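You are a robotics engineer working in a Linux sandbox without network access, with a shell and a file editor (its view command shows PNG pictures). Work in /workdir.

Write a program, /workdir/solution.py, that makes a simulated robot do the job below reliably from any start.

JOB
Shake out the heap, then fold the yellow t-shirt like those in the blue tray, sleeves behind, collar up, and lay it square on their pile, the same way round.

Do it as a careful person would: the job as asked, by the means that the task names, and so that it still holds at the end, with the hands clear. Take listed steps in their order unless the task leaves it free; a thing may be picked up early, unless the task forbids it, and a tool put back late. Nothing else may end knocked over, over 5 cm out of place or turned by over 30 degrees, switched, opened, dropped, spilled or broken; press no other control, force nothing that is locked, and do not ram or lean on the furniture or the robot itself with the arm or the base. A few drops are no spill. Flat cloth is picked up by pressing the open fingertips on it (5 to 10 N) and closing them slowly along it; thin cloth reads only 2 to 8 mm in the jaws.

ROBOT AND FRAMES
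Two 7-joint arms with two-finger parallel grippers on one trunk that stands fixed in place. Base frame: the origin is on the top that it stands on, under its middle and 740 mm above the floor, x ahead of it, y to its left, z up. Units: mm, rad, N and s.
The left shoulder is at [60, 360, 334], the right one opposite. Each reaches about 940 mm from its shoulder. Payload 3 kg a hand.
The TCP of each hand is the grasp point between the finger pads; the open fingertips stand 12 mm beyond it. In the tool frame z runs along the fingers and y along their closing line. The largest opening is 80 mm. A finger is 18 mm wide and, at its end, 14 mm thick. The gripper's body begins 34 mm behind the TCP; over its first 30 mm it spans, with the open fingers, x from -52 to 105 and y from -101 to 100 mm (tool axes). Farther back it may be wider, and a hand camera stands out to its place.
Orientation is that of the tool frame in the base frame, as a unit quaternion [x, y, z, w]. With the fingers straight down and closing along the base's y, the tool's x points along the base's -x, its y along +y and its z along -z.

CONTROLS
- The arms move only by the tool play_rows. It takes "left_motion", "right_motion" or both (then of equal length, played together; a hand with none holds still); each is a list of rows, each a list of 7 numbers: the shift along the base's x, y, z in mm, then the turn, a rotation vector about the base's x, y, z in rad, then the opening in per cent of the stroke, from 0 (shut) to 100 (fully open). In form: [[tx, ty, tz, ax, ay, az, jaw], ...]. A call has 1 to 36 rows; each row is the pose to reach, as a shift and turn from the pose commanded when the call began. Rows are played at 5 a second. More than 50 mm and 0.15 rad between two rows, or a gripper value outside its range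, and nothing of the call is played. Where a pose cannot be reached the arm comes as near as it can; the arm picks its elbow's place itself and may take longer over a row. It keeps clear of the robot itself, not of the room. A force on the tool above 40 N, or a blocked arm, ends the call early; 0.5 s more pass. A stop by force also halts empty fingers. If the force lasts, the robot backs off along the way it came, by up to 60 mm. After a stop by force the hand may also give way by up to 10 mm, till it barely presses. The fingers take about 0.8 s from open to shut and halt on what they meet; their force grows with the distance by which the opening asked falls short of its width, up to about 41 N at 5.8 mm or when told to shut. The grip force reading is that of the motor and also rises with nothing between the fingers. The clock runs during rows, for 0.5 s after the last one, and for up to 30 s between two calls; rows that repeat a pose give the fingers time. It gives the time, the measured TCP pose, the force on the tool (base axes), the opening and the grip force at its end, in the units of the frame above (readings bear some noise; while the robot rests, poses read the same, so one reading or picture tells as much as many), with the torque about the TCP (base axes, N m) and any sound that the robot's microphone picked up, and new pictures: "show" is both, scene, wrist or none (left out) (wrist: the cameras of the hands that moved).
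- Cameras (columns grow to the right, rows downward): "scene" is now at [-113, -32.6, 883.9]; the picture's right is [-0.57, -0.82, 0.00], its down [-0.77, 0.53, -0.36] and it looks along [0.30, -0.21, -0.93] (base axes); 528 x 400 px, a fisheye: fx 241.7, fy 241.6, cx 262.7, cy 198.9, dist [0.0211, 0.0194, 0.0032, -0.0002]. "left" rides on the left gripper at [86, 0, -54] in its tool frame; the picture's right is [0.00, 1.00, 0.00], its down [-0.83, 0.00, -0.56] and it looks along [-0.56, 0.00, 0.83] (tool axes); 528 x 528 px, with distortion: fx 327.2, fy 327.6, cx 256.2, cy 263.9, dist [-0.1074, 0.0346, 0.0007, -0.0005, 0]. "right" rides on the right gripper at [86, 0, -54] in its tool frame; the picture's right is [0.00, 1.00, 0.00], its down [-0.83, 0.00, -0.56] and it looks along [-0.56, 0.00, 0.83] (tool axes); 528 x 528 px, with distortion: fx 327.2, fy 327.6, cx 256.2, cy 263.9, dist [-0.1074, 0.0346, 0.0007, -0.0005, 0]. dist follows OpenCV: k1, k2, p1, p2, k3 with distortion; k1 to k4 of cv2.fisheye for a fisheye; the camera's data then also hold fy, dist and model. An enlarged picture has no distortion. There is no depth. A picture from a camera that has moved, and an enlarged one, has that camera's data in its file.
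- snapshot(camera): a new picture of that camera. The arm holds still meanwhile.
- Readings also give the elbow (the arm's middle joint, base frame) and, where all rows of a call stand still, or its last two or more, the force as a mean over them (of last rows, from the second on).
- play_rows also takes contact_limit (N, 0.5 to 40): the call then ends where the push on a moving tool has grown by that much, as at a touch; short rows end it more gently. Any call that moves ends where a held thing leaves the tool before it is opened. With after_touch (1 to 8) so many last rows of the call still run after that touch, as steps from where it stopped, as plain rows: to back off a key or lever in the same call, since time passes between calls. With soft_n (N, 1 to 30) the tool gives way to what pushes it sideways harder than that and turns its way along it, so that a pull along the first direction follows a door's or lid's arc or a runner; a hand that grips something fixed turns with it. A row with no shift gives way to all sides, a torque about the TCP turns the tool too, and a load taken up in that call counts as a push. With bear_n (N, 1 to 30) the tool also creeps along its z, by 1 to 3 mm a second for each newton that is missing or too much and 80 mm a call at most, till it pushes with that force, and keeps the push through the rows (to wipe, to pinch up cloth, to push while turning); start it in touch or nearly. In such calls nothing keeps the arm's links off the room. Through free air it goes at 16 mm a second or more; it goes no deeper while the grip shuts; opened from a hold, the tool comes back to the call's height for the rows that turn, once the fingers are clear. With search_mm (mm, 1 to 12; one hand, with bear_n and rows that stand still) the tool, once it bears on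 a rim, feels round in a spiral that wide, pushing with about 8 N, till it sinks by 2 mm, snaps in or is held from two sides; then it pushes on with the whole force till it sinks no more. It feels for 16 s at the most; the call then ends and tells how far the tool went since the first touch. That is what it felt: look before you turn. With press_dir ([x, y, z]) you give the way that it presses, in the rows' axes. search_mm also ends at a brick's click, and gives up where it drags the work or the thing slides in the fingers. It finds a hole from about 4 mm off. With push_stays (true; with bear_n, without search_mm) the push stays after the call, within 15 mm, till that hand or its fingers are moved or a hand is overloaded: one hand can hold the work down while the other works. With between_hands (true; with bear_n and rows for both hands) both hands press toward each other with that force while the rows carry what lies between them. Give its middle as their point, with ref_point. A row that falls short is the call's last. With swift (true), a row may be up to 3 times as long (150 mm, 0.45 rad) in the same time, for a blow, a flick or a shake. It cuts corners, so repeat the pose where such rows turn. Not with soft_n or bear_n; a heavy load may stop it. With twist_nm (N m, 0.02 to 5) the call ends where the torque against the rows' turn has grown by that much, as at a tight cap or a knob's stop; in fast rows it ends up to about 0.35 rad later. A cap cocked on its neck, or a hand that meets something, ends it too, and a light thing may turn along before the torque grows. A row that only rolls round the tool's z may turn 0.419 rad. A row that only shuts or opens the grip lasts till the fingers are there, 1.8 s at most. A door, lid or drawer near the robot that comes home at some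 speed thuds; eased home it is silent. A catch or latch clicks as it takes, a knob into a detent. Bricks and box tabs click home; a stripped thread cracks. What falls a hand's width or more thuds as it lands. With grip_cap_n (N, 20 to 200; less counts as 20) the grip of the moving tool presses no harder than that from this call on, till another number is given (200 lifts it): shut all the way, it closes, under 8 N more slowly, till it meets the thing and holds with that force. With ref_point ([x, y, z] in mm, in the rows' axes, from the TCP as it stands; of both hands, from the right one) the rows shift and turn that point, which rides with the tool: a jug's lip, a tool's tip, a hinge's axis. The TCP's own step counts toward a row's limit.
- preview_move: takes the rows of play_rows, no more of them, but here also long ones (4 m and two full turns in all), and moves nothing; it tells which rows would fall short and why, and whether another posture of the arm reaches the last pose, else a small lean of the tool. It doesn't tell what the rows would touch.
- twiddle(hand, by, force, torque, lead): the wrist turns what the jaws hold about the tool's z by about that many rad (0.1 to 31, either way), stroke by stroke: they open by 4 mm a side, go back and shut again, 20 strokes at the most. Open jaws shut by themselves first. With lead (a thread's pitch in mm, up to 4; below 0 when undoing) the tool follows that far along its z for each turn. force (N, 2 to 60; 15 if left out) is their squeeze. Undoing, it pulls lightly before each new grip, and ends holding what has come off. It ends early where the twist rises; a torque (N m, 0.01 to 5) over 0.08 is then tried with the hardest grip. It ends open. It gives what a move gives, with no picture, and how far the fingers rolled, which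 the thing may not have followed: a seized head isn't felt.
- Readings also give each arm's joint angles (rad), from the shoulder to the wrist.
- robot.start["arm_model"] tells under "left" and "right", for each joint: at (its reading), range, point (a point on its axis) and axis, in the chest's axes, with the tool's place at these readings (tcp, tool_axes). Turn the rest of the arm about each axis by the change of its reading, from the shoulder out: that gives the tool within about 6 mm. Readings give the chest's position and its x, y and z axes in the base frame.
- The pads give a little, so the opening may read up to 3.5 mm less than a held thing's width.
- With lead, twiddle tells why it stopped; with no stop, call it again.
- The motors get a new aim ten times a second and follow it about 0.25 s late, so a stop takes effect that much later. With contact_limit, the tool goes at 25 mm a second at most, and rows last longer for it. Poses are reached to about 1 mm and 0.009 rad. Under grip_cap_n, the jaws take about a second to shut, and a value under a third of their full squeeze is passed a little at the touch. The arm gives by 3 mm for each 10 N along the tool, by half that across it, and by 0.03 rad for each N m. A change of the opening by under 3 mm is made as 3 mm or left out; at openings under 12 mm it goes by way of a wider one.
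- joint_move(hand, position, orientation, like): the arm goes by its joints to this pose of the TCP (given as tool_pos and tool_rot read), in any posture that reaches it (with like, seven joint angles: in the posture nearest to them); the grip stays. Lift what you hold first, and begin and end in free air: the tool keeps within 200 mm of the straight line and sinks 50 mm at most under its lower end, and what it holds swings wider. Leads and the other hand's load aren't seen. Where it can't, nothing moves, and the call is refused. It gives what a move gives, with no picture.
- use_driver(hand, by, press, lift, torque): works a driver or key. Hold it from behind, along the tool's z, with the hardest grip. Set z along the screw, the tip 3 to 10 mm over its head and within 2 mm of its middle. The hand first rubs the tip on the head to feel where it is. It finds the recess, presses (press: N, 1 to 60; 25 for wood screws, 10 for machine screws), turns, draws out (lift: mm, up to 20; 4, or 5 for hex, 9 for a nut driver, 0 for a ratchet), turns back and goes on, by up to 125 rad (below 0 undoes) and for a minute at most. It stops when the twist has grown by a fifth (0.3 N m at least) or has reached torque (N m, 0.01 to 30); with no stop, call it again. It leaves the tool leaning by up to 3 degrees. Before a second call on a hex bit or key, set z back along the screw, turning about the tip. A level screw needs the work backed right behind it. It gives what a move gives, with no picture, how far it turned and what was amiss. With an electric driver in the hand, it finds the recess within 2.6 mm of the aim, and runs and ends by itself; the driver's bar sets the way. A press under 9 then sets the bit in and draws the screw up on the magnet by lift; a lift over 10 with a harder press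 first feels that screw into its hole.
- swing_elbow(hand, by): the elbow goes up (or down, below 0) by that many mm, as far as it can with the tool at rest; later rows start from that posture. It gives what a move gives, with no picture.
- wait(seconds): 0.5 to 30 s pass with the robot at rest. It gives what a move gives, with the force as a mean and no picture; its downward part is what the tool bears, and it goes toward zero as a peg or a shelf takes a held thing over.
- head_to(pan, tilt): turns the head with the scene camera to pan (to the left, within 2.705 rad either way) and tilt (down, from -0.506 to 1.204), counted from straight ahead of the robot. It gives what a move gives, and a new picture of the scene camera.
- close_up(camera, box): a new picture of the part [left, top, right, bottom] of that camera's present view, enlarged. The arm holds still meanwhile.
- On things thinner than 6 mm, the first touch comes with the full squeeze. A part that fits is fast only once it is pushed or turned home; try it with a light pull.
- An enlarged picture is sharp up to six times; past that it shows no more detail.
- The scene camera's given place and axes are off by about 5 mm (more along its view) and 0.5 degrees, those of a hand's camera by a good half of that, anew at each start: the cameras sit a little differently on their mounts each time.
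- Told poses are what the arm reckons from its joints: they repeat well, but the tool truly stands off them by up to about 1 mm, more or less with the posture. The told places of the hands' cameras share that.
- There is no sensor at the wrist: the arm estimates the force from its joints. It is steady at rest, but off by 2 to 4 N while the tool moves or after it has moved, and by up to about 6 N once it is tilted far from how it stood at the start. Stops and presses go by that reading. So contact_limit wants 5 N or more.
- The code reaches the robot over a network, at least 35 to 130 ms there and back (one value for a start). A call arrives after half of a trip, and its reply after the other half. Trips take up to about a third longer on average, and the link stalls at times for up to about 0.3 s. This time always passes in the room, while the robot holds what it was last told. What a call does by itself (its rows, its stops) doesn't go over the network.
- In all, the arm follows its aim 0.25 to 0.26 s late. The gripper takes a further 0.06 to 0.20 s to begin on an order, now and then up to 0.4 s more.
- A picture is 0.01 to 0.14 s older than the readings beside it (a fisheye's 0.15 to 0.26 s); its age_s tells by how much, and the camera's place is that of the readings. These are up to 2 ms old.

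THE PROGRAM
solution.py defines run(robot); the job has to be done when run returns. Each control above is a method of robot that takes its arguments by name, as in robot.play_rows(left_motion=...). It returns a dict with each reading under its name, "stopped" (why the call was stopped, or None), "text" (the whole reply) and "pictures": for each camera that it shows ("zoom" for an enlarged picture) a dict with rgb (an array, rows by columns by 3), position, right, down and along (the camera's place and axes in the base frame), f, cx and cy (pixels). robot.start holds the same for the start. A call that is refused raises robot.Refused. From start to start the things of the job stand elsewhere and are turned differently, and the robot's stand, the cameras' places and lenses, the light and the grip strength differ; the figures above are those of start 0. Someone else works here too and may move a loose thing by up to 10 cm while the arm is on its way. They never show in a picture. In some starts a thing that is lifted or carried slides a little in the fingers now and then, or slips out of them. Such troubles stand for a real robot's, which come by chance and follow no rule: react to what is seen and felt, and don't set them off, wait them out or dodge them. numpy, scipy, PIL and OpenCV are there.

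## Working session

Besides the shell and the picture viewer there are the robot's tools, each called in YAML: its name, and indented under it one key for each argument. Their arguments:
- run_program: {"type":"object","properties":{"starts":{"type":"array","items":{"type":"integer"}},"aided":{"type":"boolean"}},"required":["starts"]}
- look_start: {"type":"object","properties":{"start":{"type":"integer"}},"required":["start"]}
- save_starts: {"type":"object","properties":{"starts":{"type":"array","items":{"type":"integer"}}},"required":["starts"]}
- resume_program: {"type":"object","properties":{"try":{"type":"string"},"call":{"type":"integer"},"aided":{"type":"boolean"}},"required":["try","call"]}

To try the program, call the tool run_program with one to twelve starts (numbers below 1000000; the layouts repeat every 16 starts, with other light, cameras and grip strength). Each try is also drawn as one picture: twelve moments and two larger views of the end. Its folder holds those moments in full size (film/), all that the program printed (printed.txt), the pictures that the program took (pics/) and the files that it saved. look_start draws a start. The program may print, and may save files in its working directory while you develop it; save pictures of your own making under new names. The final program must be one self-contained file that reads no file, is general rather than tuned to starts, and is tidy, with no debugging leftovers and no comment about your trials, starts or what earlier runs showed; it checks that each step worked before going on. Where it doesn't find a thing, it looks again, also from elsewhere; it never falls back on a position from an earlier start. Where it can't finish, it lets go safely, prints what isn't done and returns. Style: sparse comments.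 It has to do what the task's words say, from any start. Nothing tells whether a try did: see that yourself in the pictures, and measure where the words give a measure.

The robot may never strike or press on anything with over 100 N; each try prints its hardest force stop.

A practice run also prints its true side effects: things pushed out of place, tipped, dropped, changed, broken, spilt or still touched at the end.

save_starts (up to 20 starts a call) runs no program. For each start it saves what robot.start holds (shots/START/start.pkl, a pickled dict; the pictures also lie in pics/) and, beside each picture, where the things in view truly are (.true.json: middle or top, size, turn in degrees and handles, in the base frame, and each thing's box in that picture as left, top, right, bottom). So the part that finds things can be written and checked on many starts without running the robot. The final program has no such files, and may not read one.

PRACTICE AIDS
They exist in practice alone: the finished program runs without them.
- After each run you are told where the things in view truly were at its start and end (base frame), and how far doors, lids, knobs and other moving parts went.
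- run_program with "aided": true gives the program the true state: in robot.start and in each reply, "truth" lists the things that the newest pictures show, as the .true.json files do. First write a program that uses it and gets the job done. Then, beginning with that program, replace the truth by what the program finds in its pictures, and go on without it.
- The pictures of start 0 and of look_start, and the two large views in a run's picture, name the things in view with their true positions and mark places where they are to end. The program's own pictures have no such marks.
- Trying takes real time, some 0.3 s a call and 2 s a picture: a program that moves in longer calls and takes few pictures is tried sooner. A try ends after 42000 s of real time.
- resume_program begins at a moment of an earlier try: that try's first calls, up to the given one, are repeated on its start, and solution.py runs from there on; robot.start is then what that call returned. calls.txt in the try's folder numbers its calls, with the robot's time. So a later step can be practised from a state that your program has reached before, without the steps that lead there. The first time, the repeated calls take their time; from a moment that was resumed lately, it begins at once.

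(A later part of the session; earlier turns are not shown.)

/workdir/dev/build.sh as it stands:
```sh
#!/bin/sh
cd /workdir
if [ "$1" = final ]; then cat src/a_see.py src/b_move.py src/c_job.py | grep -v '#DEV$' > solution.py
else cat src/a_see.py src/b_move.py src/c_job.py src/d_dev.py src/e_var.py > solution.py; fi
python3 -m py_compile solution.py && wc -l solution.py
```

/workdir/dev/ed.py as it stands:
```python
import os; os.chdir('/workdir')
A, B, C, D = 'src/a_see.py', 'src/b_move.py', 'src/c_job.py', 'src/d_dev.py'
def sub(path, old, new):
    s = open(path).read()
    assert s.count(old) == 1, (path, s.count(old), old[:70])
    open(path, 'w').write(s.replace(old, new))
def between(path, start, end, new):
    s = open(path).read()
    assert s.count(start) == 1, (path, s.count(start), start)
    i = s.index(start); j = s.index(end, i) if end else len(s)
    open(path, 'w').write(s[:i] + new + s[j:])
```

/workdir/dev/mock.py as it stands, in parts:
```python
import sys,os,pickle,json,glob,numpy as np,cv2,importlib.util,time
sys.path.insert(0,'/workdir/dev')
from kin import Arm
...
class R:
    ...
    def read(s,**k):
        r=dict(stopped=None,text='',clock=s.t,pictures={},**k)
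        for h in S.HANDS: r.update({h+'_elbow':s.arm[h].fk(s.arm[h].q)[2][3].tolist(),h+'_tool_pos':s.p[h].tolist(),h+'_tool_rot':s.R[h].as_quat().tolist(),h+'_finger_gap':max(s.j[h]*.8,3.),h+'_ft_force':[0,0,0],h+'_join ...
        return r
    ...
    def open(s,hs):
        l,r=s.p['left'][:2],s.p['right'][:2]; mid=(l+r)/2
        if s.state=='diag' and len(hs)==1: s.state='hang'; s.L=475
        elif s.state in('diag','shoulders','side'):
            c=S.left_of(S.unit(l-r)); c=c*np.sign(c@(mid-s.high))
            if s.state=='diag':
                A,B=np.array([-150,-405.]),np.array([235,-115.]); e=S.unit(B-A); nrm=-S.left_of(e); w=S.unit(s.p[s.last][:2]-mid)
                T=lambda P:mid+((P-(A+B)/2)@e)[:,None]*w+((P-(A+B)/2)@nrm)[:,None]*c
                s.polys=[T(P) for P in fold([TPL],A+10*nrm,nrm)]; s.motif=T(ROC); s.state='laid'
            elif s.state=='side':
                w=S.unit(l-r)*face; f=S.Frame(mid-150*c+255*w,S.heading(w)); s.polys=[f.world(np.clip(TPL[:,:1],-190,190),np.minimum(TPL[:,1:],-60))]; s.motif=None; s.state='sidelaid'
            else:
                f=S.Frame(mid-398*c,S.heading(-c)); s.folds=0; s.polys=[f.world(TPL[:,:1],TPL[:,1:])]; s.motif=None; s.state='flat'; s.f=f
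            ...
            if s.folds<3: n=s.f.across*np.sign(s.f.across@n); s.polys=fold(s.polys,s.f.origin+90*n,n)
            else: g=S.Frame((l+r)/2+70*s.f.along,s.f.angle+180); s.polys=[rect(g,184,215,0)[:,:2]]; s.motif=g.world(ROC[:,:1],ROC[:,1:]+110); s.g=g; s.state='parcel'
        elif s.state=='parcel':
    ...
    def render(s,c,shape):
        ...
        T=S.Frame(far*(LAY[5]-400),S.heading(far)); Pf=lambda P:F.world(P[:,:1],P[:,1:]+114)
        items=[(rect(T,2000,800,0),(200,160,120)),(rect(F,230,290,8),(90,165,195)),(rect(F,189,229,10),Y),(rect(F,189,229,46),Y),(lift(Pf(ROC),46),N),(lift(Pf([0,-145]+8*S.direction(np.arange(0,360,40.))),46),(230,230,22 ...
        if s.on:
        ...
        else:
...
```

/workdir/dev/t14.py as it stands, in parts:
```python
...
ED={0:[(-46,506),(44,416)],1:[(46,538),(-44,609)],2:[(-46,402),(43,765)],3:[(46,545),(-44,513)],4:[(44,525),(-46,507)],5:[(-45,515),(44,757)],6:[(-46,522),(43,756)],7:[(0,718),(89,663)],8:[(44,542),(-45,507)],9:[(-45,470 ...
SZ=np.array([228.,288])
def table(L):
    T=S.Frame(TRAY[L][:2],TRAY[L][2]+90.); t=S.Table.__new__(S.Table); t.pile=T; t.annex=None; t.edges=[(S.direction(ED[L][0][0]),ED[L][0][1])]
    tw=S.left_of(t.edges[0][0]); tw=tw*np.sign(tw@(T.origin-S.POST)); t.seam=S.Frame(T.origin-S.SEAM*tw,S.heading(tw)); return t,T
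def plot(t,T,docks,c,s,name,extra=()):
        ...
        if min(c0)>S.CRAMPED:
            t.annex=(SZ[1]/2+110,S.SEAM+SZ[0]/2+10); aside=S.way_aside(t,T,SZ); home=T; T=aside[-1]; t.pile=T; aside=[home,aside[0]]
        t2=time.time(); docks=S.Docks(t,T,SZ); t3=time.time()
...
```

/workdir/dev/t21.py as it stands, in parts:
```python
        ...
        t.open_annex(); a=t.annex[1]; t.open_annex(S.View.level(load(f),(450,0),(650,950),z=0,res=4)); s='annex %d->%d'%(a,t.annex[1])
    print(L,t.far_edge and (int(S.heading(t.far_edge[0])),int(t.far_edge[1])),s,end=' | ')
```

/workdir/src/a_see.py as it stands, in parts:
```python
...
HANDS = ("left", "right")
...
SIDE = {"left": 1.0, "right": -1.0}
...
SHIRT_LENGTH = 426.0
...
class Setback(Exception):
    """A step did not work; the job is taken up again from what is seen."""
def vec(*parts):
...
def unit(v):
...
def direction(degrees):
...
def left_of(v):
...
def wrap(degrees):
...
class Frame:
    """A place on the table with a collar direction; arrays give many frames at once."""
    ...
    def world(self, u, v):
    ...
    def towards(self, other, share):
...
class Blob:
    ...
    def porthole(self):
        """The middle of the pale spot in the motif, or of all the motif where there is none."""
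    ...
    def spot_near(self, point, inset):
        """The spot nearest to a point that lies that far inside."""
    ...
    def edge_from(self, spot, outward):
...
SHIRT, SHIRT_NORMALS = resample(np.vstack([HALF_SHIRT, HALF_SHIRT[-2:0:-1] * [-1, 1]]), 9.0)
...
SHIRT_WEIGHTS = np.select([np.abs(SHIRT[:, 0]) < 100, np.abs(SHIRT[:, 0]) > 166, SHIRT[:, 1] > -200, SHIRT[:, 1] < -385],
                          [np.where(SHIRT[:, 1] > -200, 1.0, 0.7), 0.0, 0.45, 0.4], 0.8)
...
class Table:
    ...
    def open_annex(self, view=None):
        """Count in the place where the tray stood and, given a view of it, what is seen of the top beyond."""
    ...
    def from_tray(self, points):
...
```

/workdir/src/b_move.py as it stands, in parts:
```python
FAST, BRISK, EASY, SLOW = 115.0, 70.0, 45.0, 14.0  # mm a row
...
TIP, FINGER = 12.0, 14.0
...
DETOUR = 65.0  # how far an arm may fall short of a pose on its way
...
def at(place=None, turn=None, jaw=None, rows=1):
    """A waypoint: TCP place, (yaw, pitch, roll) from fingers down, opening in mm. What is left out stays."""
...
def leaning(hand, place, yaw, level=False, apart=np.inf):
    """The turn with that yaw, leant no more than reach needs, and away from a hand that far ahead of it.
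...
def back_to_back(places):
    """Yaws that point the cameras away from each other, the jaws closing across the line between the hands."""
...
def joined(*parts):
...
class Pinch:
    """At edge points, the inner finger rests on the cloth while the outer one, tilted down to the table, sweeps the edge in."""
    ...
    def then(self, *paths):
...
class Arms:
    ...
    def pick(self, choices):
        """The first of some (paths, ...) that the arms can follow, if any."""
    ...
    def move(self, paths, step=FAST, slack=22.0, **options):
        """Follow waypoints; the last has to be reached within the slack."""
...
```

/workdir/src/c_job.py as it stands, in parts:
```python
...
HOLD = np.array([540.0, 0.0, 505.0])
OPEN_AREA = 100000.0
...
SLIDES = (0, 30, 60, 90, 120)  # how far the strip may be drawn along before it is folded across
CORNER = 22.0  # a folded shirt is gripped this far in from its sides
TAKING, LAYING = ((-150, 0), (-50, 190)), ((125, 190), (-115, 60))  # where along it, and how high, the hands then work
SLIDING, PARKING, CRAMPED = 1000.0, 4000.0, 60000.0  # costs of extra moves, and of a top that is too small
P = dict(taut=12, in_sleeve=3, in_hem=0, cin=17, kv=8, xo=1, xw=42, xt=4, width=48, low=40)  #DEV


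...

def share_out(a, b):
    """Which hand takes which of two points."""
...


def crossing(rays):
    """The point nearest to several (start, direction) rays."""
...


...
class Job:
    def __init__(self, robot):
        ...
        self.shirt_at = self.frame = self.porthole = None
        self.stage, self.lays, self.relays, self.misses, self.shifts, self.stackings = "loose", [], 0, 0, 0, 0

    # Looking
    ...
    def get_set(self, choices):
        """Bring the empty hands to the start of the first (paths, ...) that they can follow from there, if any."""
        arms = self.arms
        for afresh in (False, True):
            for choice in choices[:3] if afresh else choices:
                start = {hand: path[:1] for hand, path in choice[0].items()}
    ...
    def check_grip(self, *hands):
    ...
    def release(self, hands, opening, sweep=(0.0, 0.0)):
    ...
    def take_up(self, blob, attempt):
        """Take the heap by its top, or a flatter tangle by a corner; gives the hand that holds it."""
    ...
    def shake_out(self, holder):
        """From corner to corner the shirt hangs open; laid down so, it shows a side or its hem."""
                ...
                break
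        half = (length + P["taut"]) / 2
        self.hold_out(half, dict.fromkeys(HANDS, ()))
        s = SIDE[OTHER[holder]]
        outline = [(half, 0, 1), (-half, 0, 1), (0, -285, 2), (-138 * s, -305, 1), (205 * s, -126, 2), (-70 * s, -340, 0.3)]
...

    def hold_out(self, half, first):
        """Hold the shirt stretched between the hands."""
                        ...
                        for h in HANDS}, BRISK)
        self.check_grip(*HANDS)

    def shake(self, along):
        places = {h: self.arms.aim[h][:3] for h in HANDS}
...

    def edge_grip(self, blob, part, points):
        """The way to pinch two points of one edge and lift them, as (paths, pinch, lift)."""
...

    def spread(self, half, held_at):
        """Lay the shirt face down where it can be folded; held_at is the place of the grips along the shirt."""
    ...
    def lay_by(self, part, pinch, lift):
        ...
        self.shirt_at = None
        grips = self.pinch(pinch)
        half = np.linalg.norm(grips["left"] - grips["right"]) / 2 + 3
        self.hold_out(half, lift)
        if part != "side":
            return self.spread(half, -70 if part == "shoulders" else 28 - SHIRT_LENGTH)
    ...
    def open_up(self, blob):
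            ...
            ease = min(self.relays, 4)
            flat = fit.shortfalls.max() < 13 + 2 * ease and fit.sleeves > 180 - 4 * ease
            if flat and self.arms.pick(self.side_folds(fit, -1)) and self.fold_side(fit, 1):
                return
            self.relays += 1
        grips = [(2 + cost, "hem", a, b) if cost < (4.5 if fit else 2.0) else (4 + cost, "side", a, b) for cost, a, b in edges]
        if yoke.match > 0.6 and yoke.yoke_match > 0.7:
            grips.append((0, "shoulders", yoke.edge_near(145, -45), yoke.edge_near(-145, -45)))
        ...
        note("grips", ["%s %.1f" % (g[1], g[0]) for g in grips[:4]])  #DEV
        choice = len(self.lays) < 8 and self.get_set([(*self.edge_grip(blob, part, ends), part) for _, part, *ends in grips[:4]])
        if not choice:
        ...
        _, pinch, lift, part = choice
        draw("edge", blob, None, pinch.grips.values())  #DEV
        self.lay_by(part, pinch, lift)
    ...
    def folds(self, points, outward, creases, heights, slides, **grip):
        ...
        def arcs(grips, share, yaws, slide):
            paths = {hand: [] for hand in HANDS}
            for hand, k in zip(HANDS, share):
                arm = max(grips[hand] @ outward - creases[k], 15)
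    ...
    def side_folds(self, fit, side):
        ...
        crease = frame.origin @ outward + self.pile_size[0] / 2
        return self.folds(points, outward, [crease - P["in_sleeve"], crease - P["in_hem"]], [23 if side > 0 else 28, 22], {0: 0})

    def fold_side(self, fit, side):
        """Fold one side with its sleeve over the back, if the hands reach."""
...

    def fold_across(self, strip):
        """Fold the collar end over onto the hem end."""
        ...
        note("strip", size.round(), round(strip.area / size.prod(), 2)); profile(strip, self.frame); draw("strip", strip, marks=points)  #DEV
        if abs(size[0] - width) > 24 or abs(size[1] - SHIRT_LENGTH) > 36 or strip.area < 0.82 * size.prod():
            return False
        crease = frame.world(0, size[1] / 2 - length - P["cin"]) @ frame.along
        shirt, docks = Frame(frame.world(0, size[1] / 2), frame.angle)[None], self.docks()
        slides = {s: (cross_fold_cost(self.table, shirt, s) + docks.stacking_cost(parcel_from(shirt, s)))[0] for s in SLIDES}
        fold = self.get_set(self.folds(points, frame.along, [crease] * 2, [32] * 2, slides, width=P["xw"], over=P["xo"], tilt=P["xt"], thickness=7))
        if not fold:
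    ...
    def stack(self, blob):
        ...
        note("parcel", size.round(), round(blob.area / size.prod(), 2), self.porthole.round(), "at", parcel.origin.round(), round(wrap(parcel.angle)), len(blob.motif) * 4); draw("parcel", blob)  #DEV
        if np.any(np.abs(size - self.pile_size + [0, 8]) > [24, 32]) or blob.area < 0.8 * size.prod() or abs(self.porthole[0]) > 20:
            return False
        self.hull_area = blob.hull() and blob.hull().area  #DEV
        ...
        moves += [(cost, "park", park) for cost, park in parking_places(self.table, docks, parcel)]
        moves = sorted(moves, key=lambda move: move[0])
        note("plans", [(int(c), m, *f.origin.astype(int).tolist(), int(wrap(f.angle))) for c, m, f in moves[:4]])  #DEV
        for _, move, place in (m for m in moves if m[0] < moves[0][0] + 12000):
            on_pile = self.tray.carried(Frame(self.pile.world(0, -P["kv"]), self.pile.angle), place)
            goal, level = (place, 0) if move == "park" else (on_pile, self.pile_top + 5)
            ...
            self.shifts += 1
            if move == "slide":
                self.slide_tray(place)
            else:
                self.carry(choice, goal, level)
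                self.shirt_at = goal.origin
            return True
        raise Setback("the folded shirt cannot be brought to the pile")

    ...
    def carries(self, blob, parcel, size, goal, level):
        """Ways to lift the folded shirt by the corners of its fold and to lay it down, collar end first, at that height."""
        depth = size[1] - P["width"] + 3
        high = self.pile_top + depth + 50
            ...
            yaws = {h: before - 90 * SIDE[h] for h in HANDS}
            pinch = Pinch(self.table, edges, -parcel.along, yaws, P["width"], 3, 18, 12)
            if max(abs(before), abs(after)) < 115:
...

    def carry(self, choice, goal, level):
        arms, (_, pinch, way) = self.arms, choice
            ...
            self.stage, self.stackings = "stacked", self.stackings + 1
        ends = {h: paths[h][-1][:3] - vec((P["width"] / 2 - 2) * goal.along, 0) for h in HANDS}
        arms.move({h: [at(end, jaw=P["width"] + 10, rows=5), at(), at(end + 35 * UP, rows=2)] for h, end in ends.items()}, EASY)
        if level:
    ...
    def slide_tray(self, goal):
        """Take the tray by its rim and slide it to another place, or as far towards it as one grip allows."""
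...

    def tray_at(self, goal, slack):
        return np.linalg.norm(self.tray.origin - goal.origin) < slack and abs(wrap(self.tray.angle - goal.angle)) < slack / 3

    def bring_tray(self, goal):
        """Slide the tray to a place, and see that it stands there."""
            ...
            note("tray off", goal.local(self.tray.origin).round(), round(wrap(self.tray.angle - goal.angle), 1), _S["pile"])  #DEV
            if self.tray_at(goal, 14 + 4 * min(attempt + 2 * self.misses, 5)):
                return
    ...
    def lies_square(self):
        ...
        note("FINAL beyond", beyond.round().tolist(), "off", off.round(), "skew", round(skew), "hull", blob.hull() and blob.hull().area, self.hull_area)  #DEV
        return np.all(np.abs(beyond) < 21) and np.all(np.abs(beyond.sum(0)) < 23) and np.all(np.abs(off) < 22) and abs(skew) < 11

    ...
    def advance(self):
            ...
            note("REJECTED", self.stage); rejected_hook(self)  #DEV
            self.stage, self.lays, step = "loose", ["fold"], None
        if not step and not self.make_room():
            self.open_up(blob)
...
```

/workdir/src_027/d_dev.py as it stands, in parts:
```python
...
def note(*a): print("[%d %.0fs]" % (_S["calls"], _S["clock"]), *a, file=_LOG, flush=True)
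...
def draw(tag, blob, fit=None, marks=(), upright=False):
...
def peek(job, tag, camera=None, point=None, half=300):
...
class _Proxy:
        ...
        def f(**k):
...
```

```bash
cd /workdir; cat > dev/e28b.py <<'E'
import sys; sys.path.insert(0,'/workdir/dev')
from ed import *
between(C,'    def hold_out(self, half, first):','    def shake(self, along):','''    def hold_out(self, paths):
        self.arms.move(paths, BRISK)
        self.check_grip(*HANDS)

''')
sub(C,'''        self.hold_out(half, dict.fromkeys(HANDS, ()))
''','''        self.hold_out(stretched(half))
''')
sub(C,'''def crossing(rays):''','''def stretched(half):
    """The way to the poses in which the hands hold the shirt out, that far to either side."""
    return {hand: [at(HOLD + [0, half * SIDE[hand], 0], (-90 * SIDE[hand], -10, 0)), at()] for hand in HANDS}


def crossing(rays):''')
between(C,'    def edge_grip(self, blob, part, points):','    def spread(self','''    def edge_grips(self, blob, part, points):
        """Ways to pinch two points of one edge and hold them out, as (paths, part, pinch, lift); the second keeps low longer."""
        outward = -left_of(unit(points[1] - points[0]))
        if part != "shoulders":
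            points = [blob.edge_from(blob.spot_near(corner, 16), outward) for corner in points]
        edges = share_out(*points)
        yaws = back_to_back(edges)
        outward = direction(yaws["left"] + 90) * np.sign(direction(yaws["left"] + 90) @ outward)
        pinch = Pinch(self.table, edges, outward, yaws, thickness=4 if blob.area > OPEN_AREA else 8)

        def lift(grips, share):
            half = np.linalg.norm(grips["left"] - grips["right"]) / 2
            start = Frame((grips["left"] + grips["right"]) / 2 - 60 * outward, yaws["left"] + 90)
            frames = [start] + [start.towards(Frame(HOLD[:2], 0), share)] * (share > 0)
            places = {h: [vec(frame.world(-half * SIDE[h], 0), 230) for frame in frames] for h in HANDS}
            low = {h: [at(p, leaning(h, p, f.angle - 90 * SIDE[h])) for p, f in zip(places[h], frames)] for h in HANDS}
            return joined(low, stretched(half + 3))

        return [(pinch.then(lift(pinch.grips, share)), part, pinch, partial(lift, share=share)) for share in (0, 0.6)]

''')
sub(C,'''        grips = self.pinch(pinch)
        half = np.linalg.norm(grips["left"] - grips["right"]) / 2 + 3
        self.hold_out(half, lift)
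''','''        self.hold_out(lift(self.pinch(pinch)))
        half = self.arms.aim["left"][1]
''')
between(C,'''            flat = fit.shortfalls.max() < 13''','''        grips = [(2 + cost''','''            flat = fit.shortfalls.max() < 13 + 2 * ease and fit.sleeves > 180 - 4 * ease
            clear = self.table.from_tray(fit.frame.world(*np.hsplit(SHIRT[SHIRT_WEIGHTS > 0], 2))).min() > 3
            if flat and clear and self.arms.pick(self.side_folds(fit, -1)) and self.fold_side(fit, 1):
                return
            self.relays += 1
''')
between(C,'''        choice = len(self.lays) < 8 and''','''        draw("edge"''','''        stuck = blob.area < 1.05 * OPEN_AREA and (last in ("hem", "shoulders") or len(self.lays) > 2)
        if stuck or len(self.lays) > 7:
            grips = [g for g in grips if g[1] == "shoulders" != last and len(self.lays) < 9]
        choice = self.get_set([choice for _, part, *ends in grips[:4] for choice in self.edge_grips(blob, part, ends)])
        if not choice:
            self.shirt_at = None
            return self.shake_out(self.take_up(blob, self.misses + len(self.lays)))
        _, part, pinch, lift = choice
''')
sub(C,'''        for afresh in (False, True):
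            for choice in choices[:3] if afresh else choices:''','''        for afresh in (False, True):
            for choice in choices[:4] if afresh else choices:''')
# folds
sub(C,'''[crease - P["in_sleeve"], crease - P["in_hem"]]''','''[crease - 1, crease + 2]''')
sub(C,'''        if abs(size[0] - width) > 24 or abs(size[1] - SHIRT_LENGTH) > 36 or strip.area < 0.82 * size.prod():
            return False
        crease = frame.world(0, size[1] / 2 - length - P["cin"]) @ frame.along
''','''        if not self.neat(strip, size, (width + 7, SHIRT_LENGTH + 8), (17, 26)):
            return False
        crease = frame.world(0, size[1] / 2 - length - 27) @ frame.along
''')
sub(C,'''width=P["xw"], over=P["xo"], tilt=P["xt"], thickness=7))''','''width=42, over=1, thickness=7))''')
sub(C,'''    def fold_across(self, strip):''','''    def neat(self, blob, size, wanted, slack):
        """Whether folded cloth is square and has the wanted size; each new beginning makes the test milder."""
        ease = min(self.refolds, 3)
        return np.all(np.abs(size - wanted) < np.add(slack, 2 * ease)) and blob.area > (0.82 - 0.01 * ease) * size.prod()

    def fold_across(self, strip):''')
sub(C,'''        if np.any(np.abs(size - self.pile_size + [0, 8]) > [24, 32]) or blob.area < 0.8 * size.prod() or abs(self.porthole[0]) > 20:
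''','''        if not self.neat(blob, size, self.pile_size + [7, 5], (18, 22)) or abs(self.porthole[0]) > 18:
''')
sub(C,'''        self.stage, self.lays, self.relays, self.misses, self.shifts, self.stackings = "loose", [], 0, 0, 0, 0
''','''        self.stage, self.lays = "loose", []
        self.relays = self.refolds = self.misses = self.shifts = self.stackings = 0
''')
sub(C,'''            self.stage, self.lays, step = "loose", ["fold"], None
''','''            self.stage, self.lays, self.refolds, step = "loose", ["fold"], self.refolds + 1, None
''')
# stacking
sub(C,'''        moves = sorted(moves, key=lambda move: move[0])
''','''        moves = sorted(((cost + 3000 * sum(alike(place, f, 45) for f in self.failed), move, place) for cost, move, place in moves),
                       key=lambda move: move[0])
''')
sub(C,'''self.pile.world(0, -P["kv"])''','''self.pile.world(0, -9)''')
sub(C,'''            if move == "slide":
                self.slide_tray(place)
            else:
                self.carry(choice, goal, level)
                self.shirt_at = goal.origin
            return True
''','''            self.failed.append(place)
            if move == "slide":
                self.slide_tray(place)
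            else:
                self.carry(choice, parcel, goal, level)
                self.shirt_at = goal.origin
            self.failed.pop()
            return True
''')
between(C,'    def tray_at(self, goal, slack):','    def bring_tray','')
s=open(C).read().replace('self.tray_at(','alike(self.tray, '); open(C,'w').write(s)
sub(C,'''def share_out(a, b):''','''def alike(frame, other, slack):
    return np.linalg.norm(frame.origin - other.origin) < slack and abs(wrap(frame.angle - other.angle)) < slack / 3


def share_out(a, b):''')
between(C,'''        depth = size[1] - P["width"] + 3''','''            paths = {hand: [] for hand in HANDS}
            for hand, (frame, behind, z)''','''        depth = size[1] - BITE + 3
        passes = min(self.table.from_tray(parcel.towards(goal, share).world(0, 50 * share)) for share in np.linspace(0, 1, 9))
        high = depth + 30 + (self.pile_top + 20) * bool(level or passes < 130)

        def way(grips, yaws, turn):
            end = Frame(goal.origin, parcel.angle + turn)
            marks = [(parcel, 0.08 * depth, 0.4 * depth), (parcel, 0.25 * depth, depth + 20)]
            for share in np.linspace(0, 1, 2 + int(abs(turn) / 20)):
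                behind = 0.25 * depth + share * (0.75 * depth + 15)
                marks.append((Frame(parcel.towards(end, share).origin, parcel.angle + share * turn), behind, high))
            marks += [(end, depth - 15, level + depth + 5), (end, 0.45 * depth, level + 0.62 * depth + TIP), (end, 0, level + 40)]
''')
sub(C,'''yaws, P["width"], 3, 18, 12)''','''yaws, BITE, 3, 18, 12)''')
between(C,'    def carry(self, choice, goal, level):','''            self.check_grip(*HANDS)
            peek(self, "carry"''','''    def carry(self, choice, parcel, goal, level):
        arms, (_, pinch, way) = self.arms, choice
        paths = way(self.pinch(pinch))
        if min(map(arms.gap, HANDS)) < 4.5 - 0.5 * self.misses:
            self.release(HANDS, BITE + 10, -BITE / 2 * parcel.along)
            raise Setback("the hands did not get all layers of the folded shirt")
        for part, step, slack in ((slice(2), 35.0, DETOUR), (slice(2, -3), EASY, DETOUR), (slice(-3, None), 30.0, 15)):
            arms.move({h: paths[h][part] for h in HANDS}, step, slack)
''')
sub(C,'''vec((P["width"] / 2 - 2) * goal.along, 0)''','''vec((BITE / 2 - 2) * goal.along, 0)''')
sub(C,'''jaw=P["width"] + 10''','''jaw=BITE + 10''')
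sub(C,'''(length + P["taut"]) / 2''','''length / 2 + 6''')
sub(C,'''P = dict(taut=12, in_sleeve=3, in_hem=0, cin=17, kv=8, xo=1, xw=42, xt=4, width=48, low=40)  #DEV
''','''P = {}  #DEV
''')
sub(C,'''CORNER = 22.0  # a folded shirt is gripped this far in from its sides
''','''CORNER, BITE = 22.0, 48.0  # a folded shirt is gripped this far in from its sides and from its fold
''')
sub(C,'''np.all(np.abs(beyond) < 21) and np.all(np.abs(beyond.sum(0)) < 23)''','''np.all(np.abs(beyond) < 23) and np.all(np.abs(beyond.sum(0) - 5) < 25)''')
E
python3 dev/e28b.py && dev/build.sh && grep -n 'P\["' src/*.py; grep -n "move(.*, [A-Z0-9.]*, " src/*.py | grep -v "bear_n\|contact_limit" | cut -c1-160
sed -i "s/h+'_finger_gap':max(s.j\[h\]\*.8,3.)/h+'_finger_gap':max(s.j[h]*.8,7. if s.state=='parcel' else 3.)/; s/rect(g,184,215,/rect(g,186,226,/g" dev/mock.py
python3 - <<'E'
s=open('/workdir/dev/t14.py').read()
s=s.replace("t.pile=T; t.annex=None; t.edges=[(S.direction(ED[L][0][0]),ED[L][0][1])]","t.tray=T; t.tray_size=SZ; t.annex=None; t.far_edge=(S.direction(ED[L][0][0]),ED[L][0][1])").replace("t.edges[0]","t.far_edge").replace("t.annex=(SZ[1]/2+110,S.SEAM+SZ[0]/2+10); aside","t.open_annex(); t.annex=(t.annex[0],267 if L==15 else t.annex[1]); aside").replace("t.pile=T; aside","t.tray=T; aside")
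open('/workdir/dev/t14.py','w').write(s)
E
cd dev; python3 t14.py 15 0 2 9 2>&1 | cut -c1-200
```

```text
1862 solution.py
src/c_job.py:979:                arms.move({holder: [at(vec(spot, 560), (-60 * SIDE[holder], -20, 0)), at(vec(spot, 110), (-60 * SIDE[holder], 0, 0))]}, BRISK)
L 15 nostack [237965, 177724] times 0.6 0.1 [array([531., 117.]), array([589.,  57.]), array([ 280., -242.])]
L15 w1 cost 48279 [492. -89.] -80 side 3815 cross 4196 slide 0 dock 6321 (2224) at [ 440. -100.] 42 park 6889 [560. 170.] 145 1.5
L15 w-1 cost 31128 [315. 254.] 130 side 137 cross 9428 slide 0 dock 121869 (1897) at [ 410. -100.] 102 park 7037 [560. 170.] -50 1.4
   t 1.4
L 0 nostack [114125, 86843] times 0.6 0.1 [array([550., 160.]), array([654.,  53.]), array([ 319., -270.])]
L0 w1 cost 31071 [ 440. -130.] -90 side 1544 cross 4197 slide 0 dock 4948 (1875) at [ 440. -130.] 92 park 6974 [590. 140.] 135 1.4
L0 w-1 cost 17818 [306. 225.] 140 side 433 cross 5098 slide 0 dock 75860 (1875) at [ 440. -130.] 92 park 6618 [530. 170.] -40 1.3
   t 1.4
L 2 nostack [30172, 28111] times 0.6 0.1 [array([747., 453.])]
L2 w1 cost 39399 [492. -29.] -80 side 6518 cross 1327 slide 120 dock 41062 (1243) at [650. 230.] 137 park 6759 [440.  80.] 130 1.4
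L2 w-1 cost 38012 [219.   5.] -150 side 11078 cross 4733 slide 0 dock 144798 (4279) at [590. 170.] -13 park 8736 [410.  50.] 75 1.4
   t 1.5
L 9 nostack [11996, 11580] times 0.6 0.1 [array([835., 428.])]
L9 w1 cost 20754 [ 420. -130.] -90 side 3428 cross 2317 slide 120 dock 2252 (1381) at [650. 260.] 133 park 5921 [440.  50.] 90 1.4
L9 w-1 cost 21154 [239. -35.] -150 side 5167 cross 1972 slide 0 dock 130720 (3403) at [500. 110.] 43 park 8066 [440.  20.] 90 1.4
   t 1.5
```

View /workdir/view/m.png

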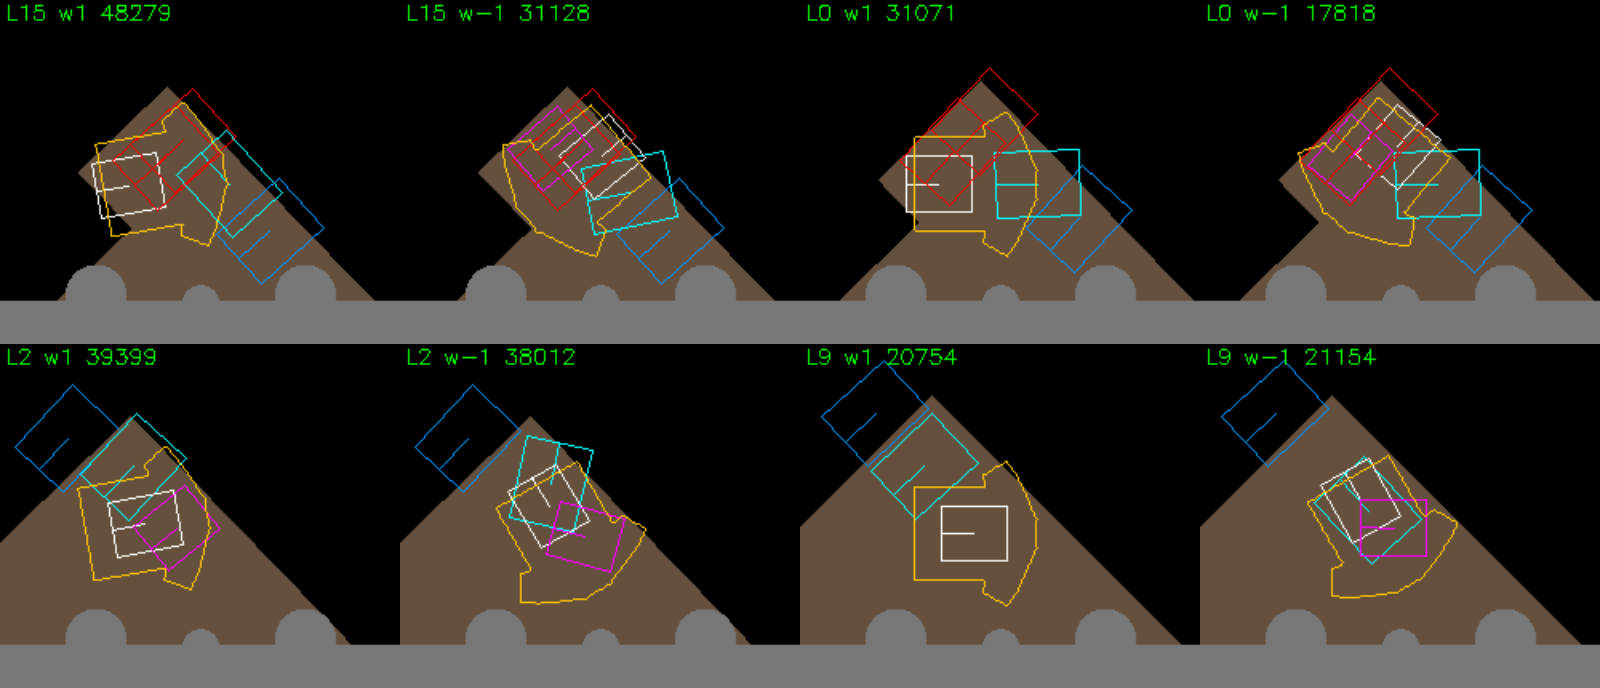

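```bash
cd /workdir; nproc; (for s in 0 1 2 3 4 5 6 7 8 9 10 11 12 13 14 15; do echo "$s $((1 - 2*(s%2)))"; done) | xargs -P 2 -L1 python3 dev/mock.py 2>&1 | grep -v "^   IK\|^stacked" | sed "s/'laid side', 'laid shoulders', //; s/array//g" | cut -c1-300
```

```text
2
Trying again: the hanging shirt was not seen
Trying again: the hanging shirt was not seen
Trying again: the hanging shirt was not seen
Trying again: the hanging shirt was not seen
Trying again: the hanging shirt was not seen
quit
== 1 -1 t=250 ['set NONE of 0', 'laid shoulders', 'laid hem', 'REJECTED strip', 'set NONE of 0', 'SETBACK the hanging shirt was not seen', 'set NONE of 0', 'SETBACK the hanging shirt was not seen', 'set NONE of 0', 'SETBACK the hanging shirt was not seen', 'set NONE of 0', 'SETBACK the hanging shirt
Trying again: the hanging shirt was not seen
Trying again: the hanging shirt was not seen
Trying again: the hanging shirt was not seen
Trying again: the hanging shirt was not seen
Trying again: the hanging shirt was not seen
quit
== 0 1 t=278 ['ASIDE [([643.,  75.]), ([ 433., -151.]), ([ 320., -272.])]', 'set NONE of 0', 'laid shoulders', 'laid hem', 'REJECTED strip', 'set NONE of 0', 'SETBACK the hanging shirt was not seen', 'set NONE of 0', 'SETBACK the hanging shirt was not seen', 'set NONE of 0', 'SETBACK the hanging shi
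Trying again: the hanging shirt was not seen
Trying again: the hanging shirt was not seen
Trying again: the hanging shirt was not seen
Trying again: the hanging shirt was not seen
Trying again: the hanging shirt was not seen
quit
== 2 1 t=231 ['set NONE of 0', 'laid shoulders', 'laid hem', 'REJECTED strip', 'set NONE of 0', 'SETBACK the hanging shirt was not seen', 'set NONE of 0', 'SETBACK the hanging shirt was not seen', 'set NONE of 0', 'SETBACK the hanging shirt was not seen', 'set NONE of 0', 'SETBACK the hanging shirt 
Trying again: the hanging shirt was not seen
Trying again: the hanging shirt was not seen
Trying again: the hanging shirt was not seen
Trying again: the hanging shirt was not seen
Trying again: the hanging shirt was not seen
quit
== 3 -1 t=241 ['set NONE of 0', 'laid shoulders', 'laid hem', 'REJECTED strip', 'set NONE of 0', 'SETBACK the hanging shirt was not seen', 'set NONE of 0', 'SETBACK the hanging shirt was not seen', 'set NONE of 0', 'SETBACK the hanging shirt was not seen', 'set NONE of 0', 'SETBACK the hanging shirt
Trying again: the hanging shirt was not seen
Trying again: the hanging shirt was not seen
Trying again: the hanging shirt was not seen
Trying again: the hanging shirt was not seen
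Trying again: the hanging shirt was not seen
quit
== 4 1 t=235 ['set NONE of 0', 'laid shoulders', 'laid hem', 'REJECTED strip', 'set NONE of 0', 'SETBACK the hanging shirt was not seen', 'set NONE of 0', 'SETBACK the hanging shirt was not seen', 'set NONE of 0', 'SETBACK the hanging shirt was not seen', 'set NONE of 0', 'SETBACK the hanging shirt 
Trying again: the hanging shirt was not seen
Trying again: the hanging shirt was not seen
Trying again: the hanging shirt was not seen
Trying again: the hanging shirt was not seen
Trying again: the hanging shirt was not seen
quit
== 5 -1 t=248 ['set NONE of 0', 'laid shoulders', 'laid hem', 'REJECTED strip', 'set NONE of 0', 'SETBACK the hanging shirt was not seen', 'set NONE of 0', 'SETBACK the hanging shirt was not seen', 'set NONE of 0', 'SETBACK the hanging shirt was not seen', 'set NONE of 0', 'SETBACK the hanging shirt
Trying again: the hanging shirt was not seen
Trying again: the hanging shirt was not seen
Trying again: the hanging shirt was not seen
Trying again: the hanging shirt was not seen
Trying again: the hanging shirt was not seen
quit
== 6 1 t=233 ['set NONE of 0', 'laid shoulders', 'laid hem', 'REJECTED strip', 'set NONE of 0', 'SETBACK the hanging shirt was not seen', 'set NONE of 0', 'SETBACK the hanging shirt was not seen', 'set NONE of 0', 'SETBACK the hanging shirt was not seen', 'set NONE of 0', 'SETBACK the hanging shirt 
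Trying again: the hanging shirt was not seen
Trying again: the hanging shirt was not seen
Trying again: the hanging shirt was not seen
Trying again: the hanging shirt was not seen
Trying again: the hanging shirt was not seen
quit
== 7 -1 t=253 ['set NONE of 0', 'laid shoulders', 'laid hem', 'REJECTED strip', 'set NONE of 0', 'SETBACK the hanging shirt was not seen', 'set NONE of 0', 'SETBACK the hanging shirt was not seen', 'set NONE of 0', 'SETBACK the hanging shirt was not seen', 'set NONE of 0', 'SETBACK the hanging shirt
Trying again: the hanging shirt was not seen
Trying again: the hanging shirt was not seen
Trying again: the hanging shirt was not seen
Trying again: the hanging shirt was not seen
Trying again: the hanging shirt was not seen
quit
== 8 1 t=238 ['set NONE of 0', 'laid shoulders', 'laid hem', 'REJECTED strip', 'set NONE of 0', 'SETBACK the hanging shirt was not seen', 'set NONE of 0', 'SETBACK the hanging shirt was not seen', 'set NONE of 0', 'SETBACK the hanging shirt was not seen', 'set NONE of 0', 'SETBACK the hanging shirt 
Trying again: the hanging shirt was not seen
Trying again: the hanging shirt was not seen
Trying again: the hanging shirt was not seen
Trying again: the hanging shirt was not seen
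Trying again: the hanging shirt was not seen
quit
== 9 -1 t=241 ['set NONE of 0', 'laid shoulders', 'laid hem', 'REJECTED strip', 'set NONE of 0', 'SETBACK the hanging shirt was not seen', 'set NONE of 0', 'SETBACK the hanging shirt was not seen', 'set NONE of 0', 'SETBACK the hanging shirt was not seen', 'set NONE of 0', 'SETBACK the hanging shirt
Trying again: the hanging shirt was not seen
Trying again: the hanging shirt was not seen
Trying again: the hanging shirt was not seen
Trying again: the hanging shirt was not seen
Trying again: the hanging shirt was not seen
quit
== 10 1 t=250 ['set NONE of 0', 'laid shoulders', 'laid hem', 'REJECTED strip', 'set NONE of 0', 'SETBACK the hanging shirt was not seen', 'set NONE of 0', 'SETBACK the hanging shirt was not seen', 'set NONE of 0', 'SETBACK the hanging shirt was not seen', 'set NONE of 0', 'SETBACK the hanging shirt
Trying again: the hanging shirt was not seen
Trying again: the hanging shirt was not seen
Trying again: the hanging shirt was not seen
Trying again: the hanging shirt was not seen
Trying again: the hanging shirt was not seen
quit
== 11 -1 t=241 ['set NONE of 0', 'laid shoulders', 'laid hem', 'REJECTED strip', 'set NONE of 0', 'SETBACK the hanging shirt was not seen', 'set NONE of 0', 'SETBACK the hanging shirt was not seen', 'set NONE of 0', 'SETBACK the hanging shirt was not seen', 'set NONE of 0', 'SETBACK the hanging shir
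Trying again: the hanging shirt was not seen
Trying again: the hanging shirt was not seen
Trying again: the hanging shirt was not seen
Trying again: the hanging shirt was not seen
Trying again: the hanging shirt was not seen
quit
== 12 1 t=240 ['set NONE of 0', 'laid shoulders', 'laid hem', 'REJECTED strip', 'set NONE of 0', 'SETBACK the hanging shirt was not seen', 'set NONE of 0', 'SETBACK the hanging shirt was not seen', 'set NONE of 0', 'SETBACK the hanging shirt was not seen', 'set NONE of 0', 'SETBACK the hanging shirt
Trying again: the hanging shirt was not seen
Trying again: the hanging shirt was not seen
Trying again: the hanging shirt was not seen
Trying again: the hanging shirt was not seen
Trying again: the hanging shirt was not seen
quit
== 13 -1 t=237 ['set NONE of 0', 'laid shoulders', 'laid hem', 'REJECTED strip', 'set NONE of 0', 'SETBACK the hanging shirt was not seen', 'set NONE of 0', 'SETBACK the hanging shirt was not seen', 'set NONE of 0', 'SETBACK the hanging shirt was not seen', 'set NONE of 0', 'SETBACK the hanging shir
Trying again: the hanging shirt was not seen
Trying again: the hanging shirt was not seen
Trying again: the hanging shirt was not seen
Trying again: the hanging shirt was not seen
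Trying again: the hanging shirt was not seen
quit
== 14 1 t=247 ['set NONE of 0', 'laid shoulders', 'laid hem', 'REJECTED strip', 'set NONE of 0', 'SETBACK the hanging shirt was not seen', 'set NONE of 0', 'SETBACK the hanging shirt was not seen', 'set NONE of 0', 'SETBACK the hanging shirt was not seen', 'set NONE of 0', 'SETBACK the hanging shirt
Trying again: the hanging shirt was not seen
Trying again: the hanging shirt was not seen
Trying again: the hanging shirt was not seen
Trying again: the hanging shirt was not seen
Trying again: the hanging shirt was not seen
quit
== 15 -1 t=287 ['ASIDE [([618.,  22.]), ([ 410., -165.]), ([ 298., -265.])]', 'set NONE of 0', 'laid shoulders', 'laid hem', 'laid shoulders', 'laid hem', 'set NONE of 0', 'SETBACK the hanging shirt was not seen', 'set NONE of 0', 'SETBACK the hanging shirt was not seen', 'set NONE of 0', 'SETBACK t
```

```bash
cd /workdir; grep -v " mv \|draw\|peek" /tmp/mock/m_start4/log.txt | grep -B12 -m1 REJECTED | cut -c1-170
```

```text
[70 87s] shirt area 148848 False match 0.99 short 0 sleeves 250 yoke 0.98/0.99 ['0.2/320', '5.8/332']
[70 87s] effort 75 slide 0
[71 87s] pick 0 of 2
[71 87s] effort 7425 slide 0
[75 91s] set 0 of 2 False
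[78 96s] gaps [3.0, 3.0]
[82 102s] half -9.0 -7.0 -5.0 intact 1.0 v -427.0 -1.0 [1. 0.] 0
[82 102s] effort 73 slide 0
[85 104s] set 0 of 2 False
[88 109s] gaps [3.0, 3.0]
[92 115s] strip [180. 424.] 0.99
[92 115s] profile [(-88, 89), (-88, 89), (-88, 89), (-87, 90), (-87, 90), (-87, 92)] v -425 0
[92 115s] REJECTED strip
```

```bash
cd /workdir; grep " pile " /tmp/mock/m_start4/log.txt | head -1 | cut -c1-80; sed -i "s/rect(F,189,229,/rect(F,177,217,/g; s/rect(g,186,226,72)/rect(g,180,215,72)/" dev/mock.py; cat > dev/mockall.sh <<'E'
#!/bin/bash
cd /workdir
(for s in ${@:-0 1 2 3 4 5 6 7 8 9 10 11 12 13 14 15}; do echo "$s $((1 - 2*((s+${FLIP:-0})%2)))"; done) | xargs -P 2 -L1 python3 dev/mock.py 2>&1 | grep -v "^   IK\|^stacked\|^Trying\|^quit" | sed "s/'laid [a-z]*', //g; s/'set NONE of 0', //; s/'ASIDE[^']*', //; s/'FINAL[^']*', //; s/move //g; s/[.']//g" | tr -s ' ' | cut -c1-170
E
chmod +x dev/mockall.sh; dev/mockall.sh
```

```text
[6 6s] pile [ 407. -438.] 44 [195. 237.] 0 None
== 1 -1 t=243 [park [440 50] -95, slide [ 500 -220] 17, lay [ 500 -219] 17, END]
== 0 1 t=264 [park [530 200] -40, slide [ 470 -100] 62, lay [470 -98] 62, END]
== 2 1 t=208 [slide [590 260] 152, lay [590 260] 152, END]
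== 3 -1 t=245 [park [380 110] -110, slide [ 440 -160] 31, lay [ 439 -160] 31, END]
== 4 1 t=230 [park [440 110] 15, slide [ 440 -160] 29, lay [ 440 -160] 29, END]
== 5 -1 t=201 [slide [560 320] 152, lay [560 320] 152, END]
== 7 -1 t=205 [slide [560 260] 166, lay [561 261] 166, END]
== 6 1 t=209 [slide [650 260] 137, lay [650 260] 137, END]
== 9 -1 t=195 [slide [650 260] 137, lay [650 260] 137, END]
== 8 1 t=238 [park [470 170] -35, slide [ 440 -130] 64, lay [ 440 -130] 64, END]
== 10 1 t=238 [park [440 50] 90, slide [620 290] 138, lay [620 291] 138, END]
== 11 -1 t=242 [park [380 110] -110, slide [ 440 -160] 31, lay [ 440 -160] 31, END]
== 13 -1 t=193 [slide [590 290] 149, lay [590 291] 149, END]
== 12 1 t=234 [park [560 80] 135, slide [ 380 -100] 122, lay [ 382 -100] 122, END]
== 14 1 t=239 [park [440 50] 90, slide [620 290] 138, lay [620 291] 138, END]
== 15 -1 t=267 [park [590 110] 125, slide [ 440 -100] 117, lay [ 439 -100] 117, END]
```

```bash
cd /workdir; grep -h "SETBACK" runs/019*/log.txt runs/02[1567]*/log.txt | sed 's/.*SETBACK//; s/[0-9.]\+/N/g' | cut -c1-90 | sort | uniq -c | sort -rn; grep -B4 "has no cloth\|left the tool\|slipped\|held thing" runs/019*/log.txt runs/02[1567]*/log.txt | grep " mv \|no cloth" | sed 's/runs.//; s/.log.txt//; s/q\[[^]]*\] e([^)]*)//g; s/F\[[^]]*\]//g' | cut -c1-140 | tail -40
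```

```text
     46  a pose was out of reach
      6  stopped in row N (left hand): the force on the tool passed its limit at N N (the readings
      5  the shirt was not found
      3  the folded shirt cannot be carried there
      2  stopped in row N (left hand): the arm was blocked (arm near the other arm); the commanded
      1  the left hand has no cloth
      1  the hands would meet
      1  stopped in row N (right hand): the held thing left the tool; the commanded pose is now th
      1  play_rows was refused: row N steps farther than a row can; nothing moved
019_start18-[98 164s]   mv 3357 l [230, 115, 19]  g37.4  r [411, -100, 18]  g35.3 
019_start20-[56 82s]   mv 1784 l [636, -23, 17]  g35.6  r [411, -190, 18]  g35.7 
019_start20-[153 246s]   mv 5237 l [632, -54, 17]  g35.3  r [330, -222, 18]  g37.7 
019_start20-[166 271s]   mv 5601 l [633, -53, 17]  g34.7  r [396, -190, 18]  g34.6 
019_start21-[136 216s]   mv 4974 l [704, -6, 18]  g36.5  r [469, -217, 17]  g37.6 
019_start24-[124 202s]   mv 3697 l [373, 282, 17]  g37.6  r [166, 103, 17]  g36.0 
019_start39-[55 88s]   mv 1530 l [242, -50, 17]  g34.6  r [462, -234, 17]  g37.4 
019_start42-[50 75s]   mv 1644 l [668, 9, 16]  g36.5  r [493, -168, 17]  g36.2 
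021_start48-[105 160s]   mv 3364 l [165, -109, 17]  g33.8  r [376, -308, 18]  g37.7 
025_start66-[245 374s]   mv 6162 l [430, 242, 16]  g12.7  r [518, 130, 17]  g10.6 
025_start66-[246 375s]   mv 6180 l [430, 241, 21]  g1.3  r [516, 130, 20]  g3.4 
025_start66-[247 380s]   mv 6253 l [183, 32, 32]  g0.0  r [273, -67, 32]  g3.4 
025_start66:[247 380s] SETBACK the left hand has no cloth
025_start66-[306 467s]   mv 7244 l [185, 72, 19]  g35.5  r [282, -136, 18]  g37.4 
025_start67-[32 41s]   mv 733 r [561, -94, 392]  g79.9 
025_start67-[35 46s]   mv 872 r [560, 80, 379]  g1.3 
025_start67-[36 47s]   mv 939 l [574, 143, 475]  g4.6  r [575, -141, 518]  g0.0 
025_start67-[123 178s]   mv 3734 l [246, -42, 19]  g36.6  r [493, -194, 17]  g37.0 
025_start72-[74 108s]   mv 2254 l [676, 15, 17]  g37.6  r [499, -178, 17]  g34.7 
027_start76-[82 112s]   mv 2993 l [483, 227, 110]  g37.4  r [675, 16, 110]  g35.4 
027_start76-[84 114s]   mv 3039 l [484, 226, 17]  g35.4  r [676, 17, 17]  g35.4 
027_start84-[128 182s]   mv 4759 l [675, 51, 109]  g37.5  r [496, -181, 110]  g36.6 
027_start84-[130 185s]   mv 4853 l [675, 52, 18]  g34.5  r [495, -181, 17]  g36.6 
```

```bash
cd /workdir; cat > src/e_var.py <<'E'
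LIMITS = dict(setbacks=5, rejects=3, clock=620, real=10200, finals=1)
VARIANTS = {101: dict(takeoff=1), 109: dict(takeoff=1), 102: dict(takeoff=1)}
_check = Job.check_stack
def _forced(job):
    _check(job)
    if job.stage == "done" and P.pop("takeoff", 0):
        note("DONE, FORCING TAKE-OFF"); job.stage = "askew"; LIMITS["clock"] = _S["clock"] + 110
Job.check_stack = _forced
E
dev/build.sh; cp -r src src_028; python3 dev/mock.py 101 1 2>&1 | tail -3 | cut -c1-330
```

```text
1863 solution.py
== 101 1 t=327 ['set NONE of 0', 'laid shoulders', 'laid hem', 'move slide [590. 260.] 152', 'move lay [590. 260.] 152', 'FINAL beyond [[-5.0, -4.0], [3.0, -5.0]] off [ 3. -4.] skew 0 hull 4549.5 3432.0', 'SETBACK the hanging shirt was not seen', 'SETBACK the shirt was not found', 'SETBACK the shirt was not found', 'SETBACK the 
   IK (135, 'left', 'elbow') ([524.0, 375.0, 273.0], 155)
   IK (137, 'left', 'elbow') ([587.0, 342.0, 203.0], 90)
```

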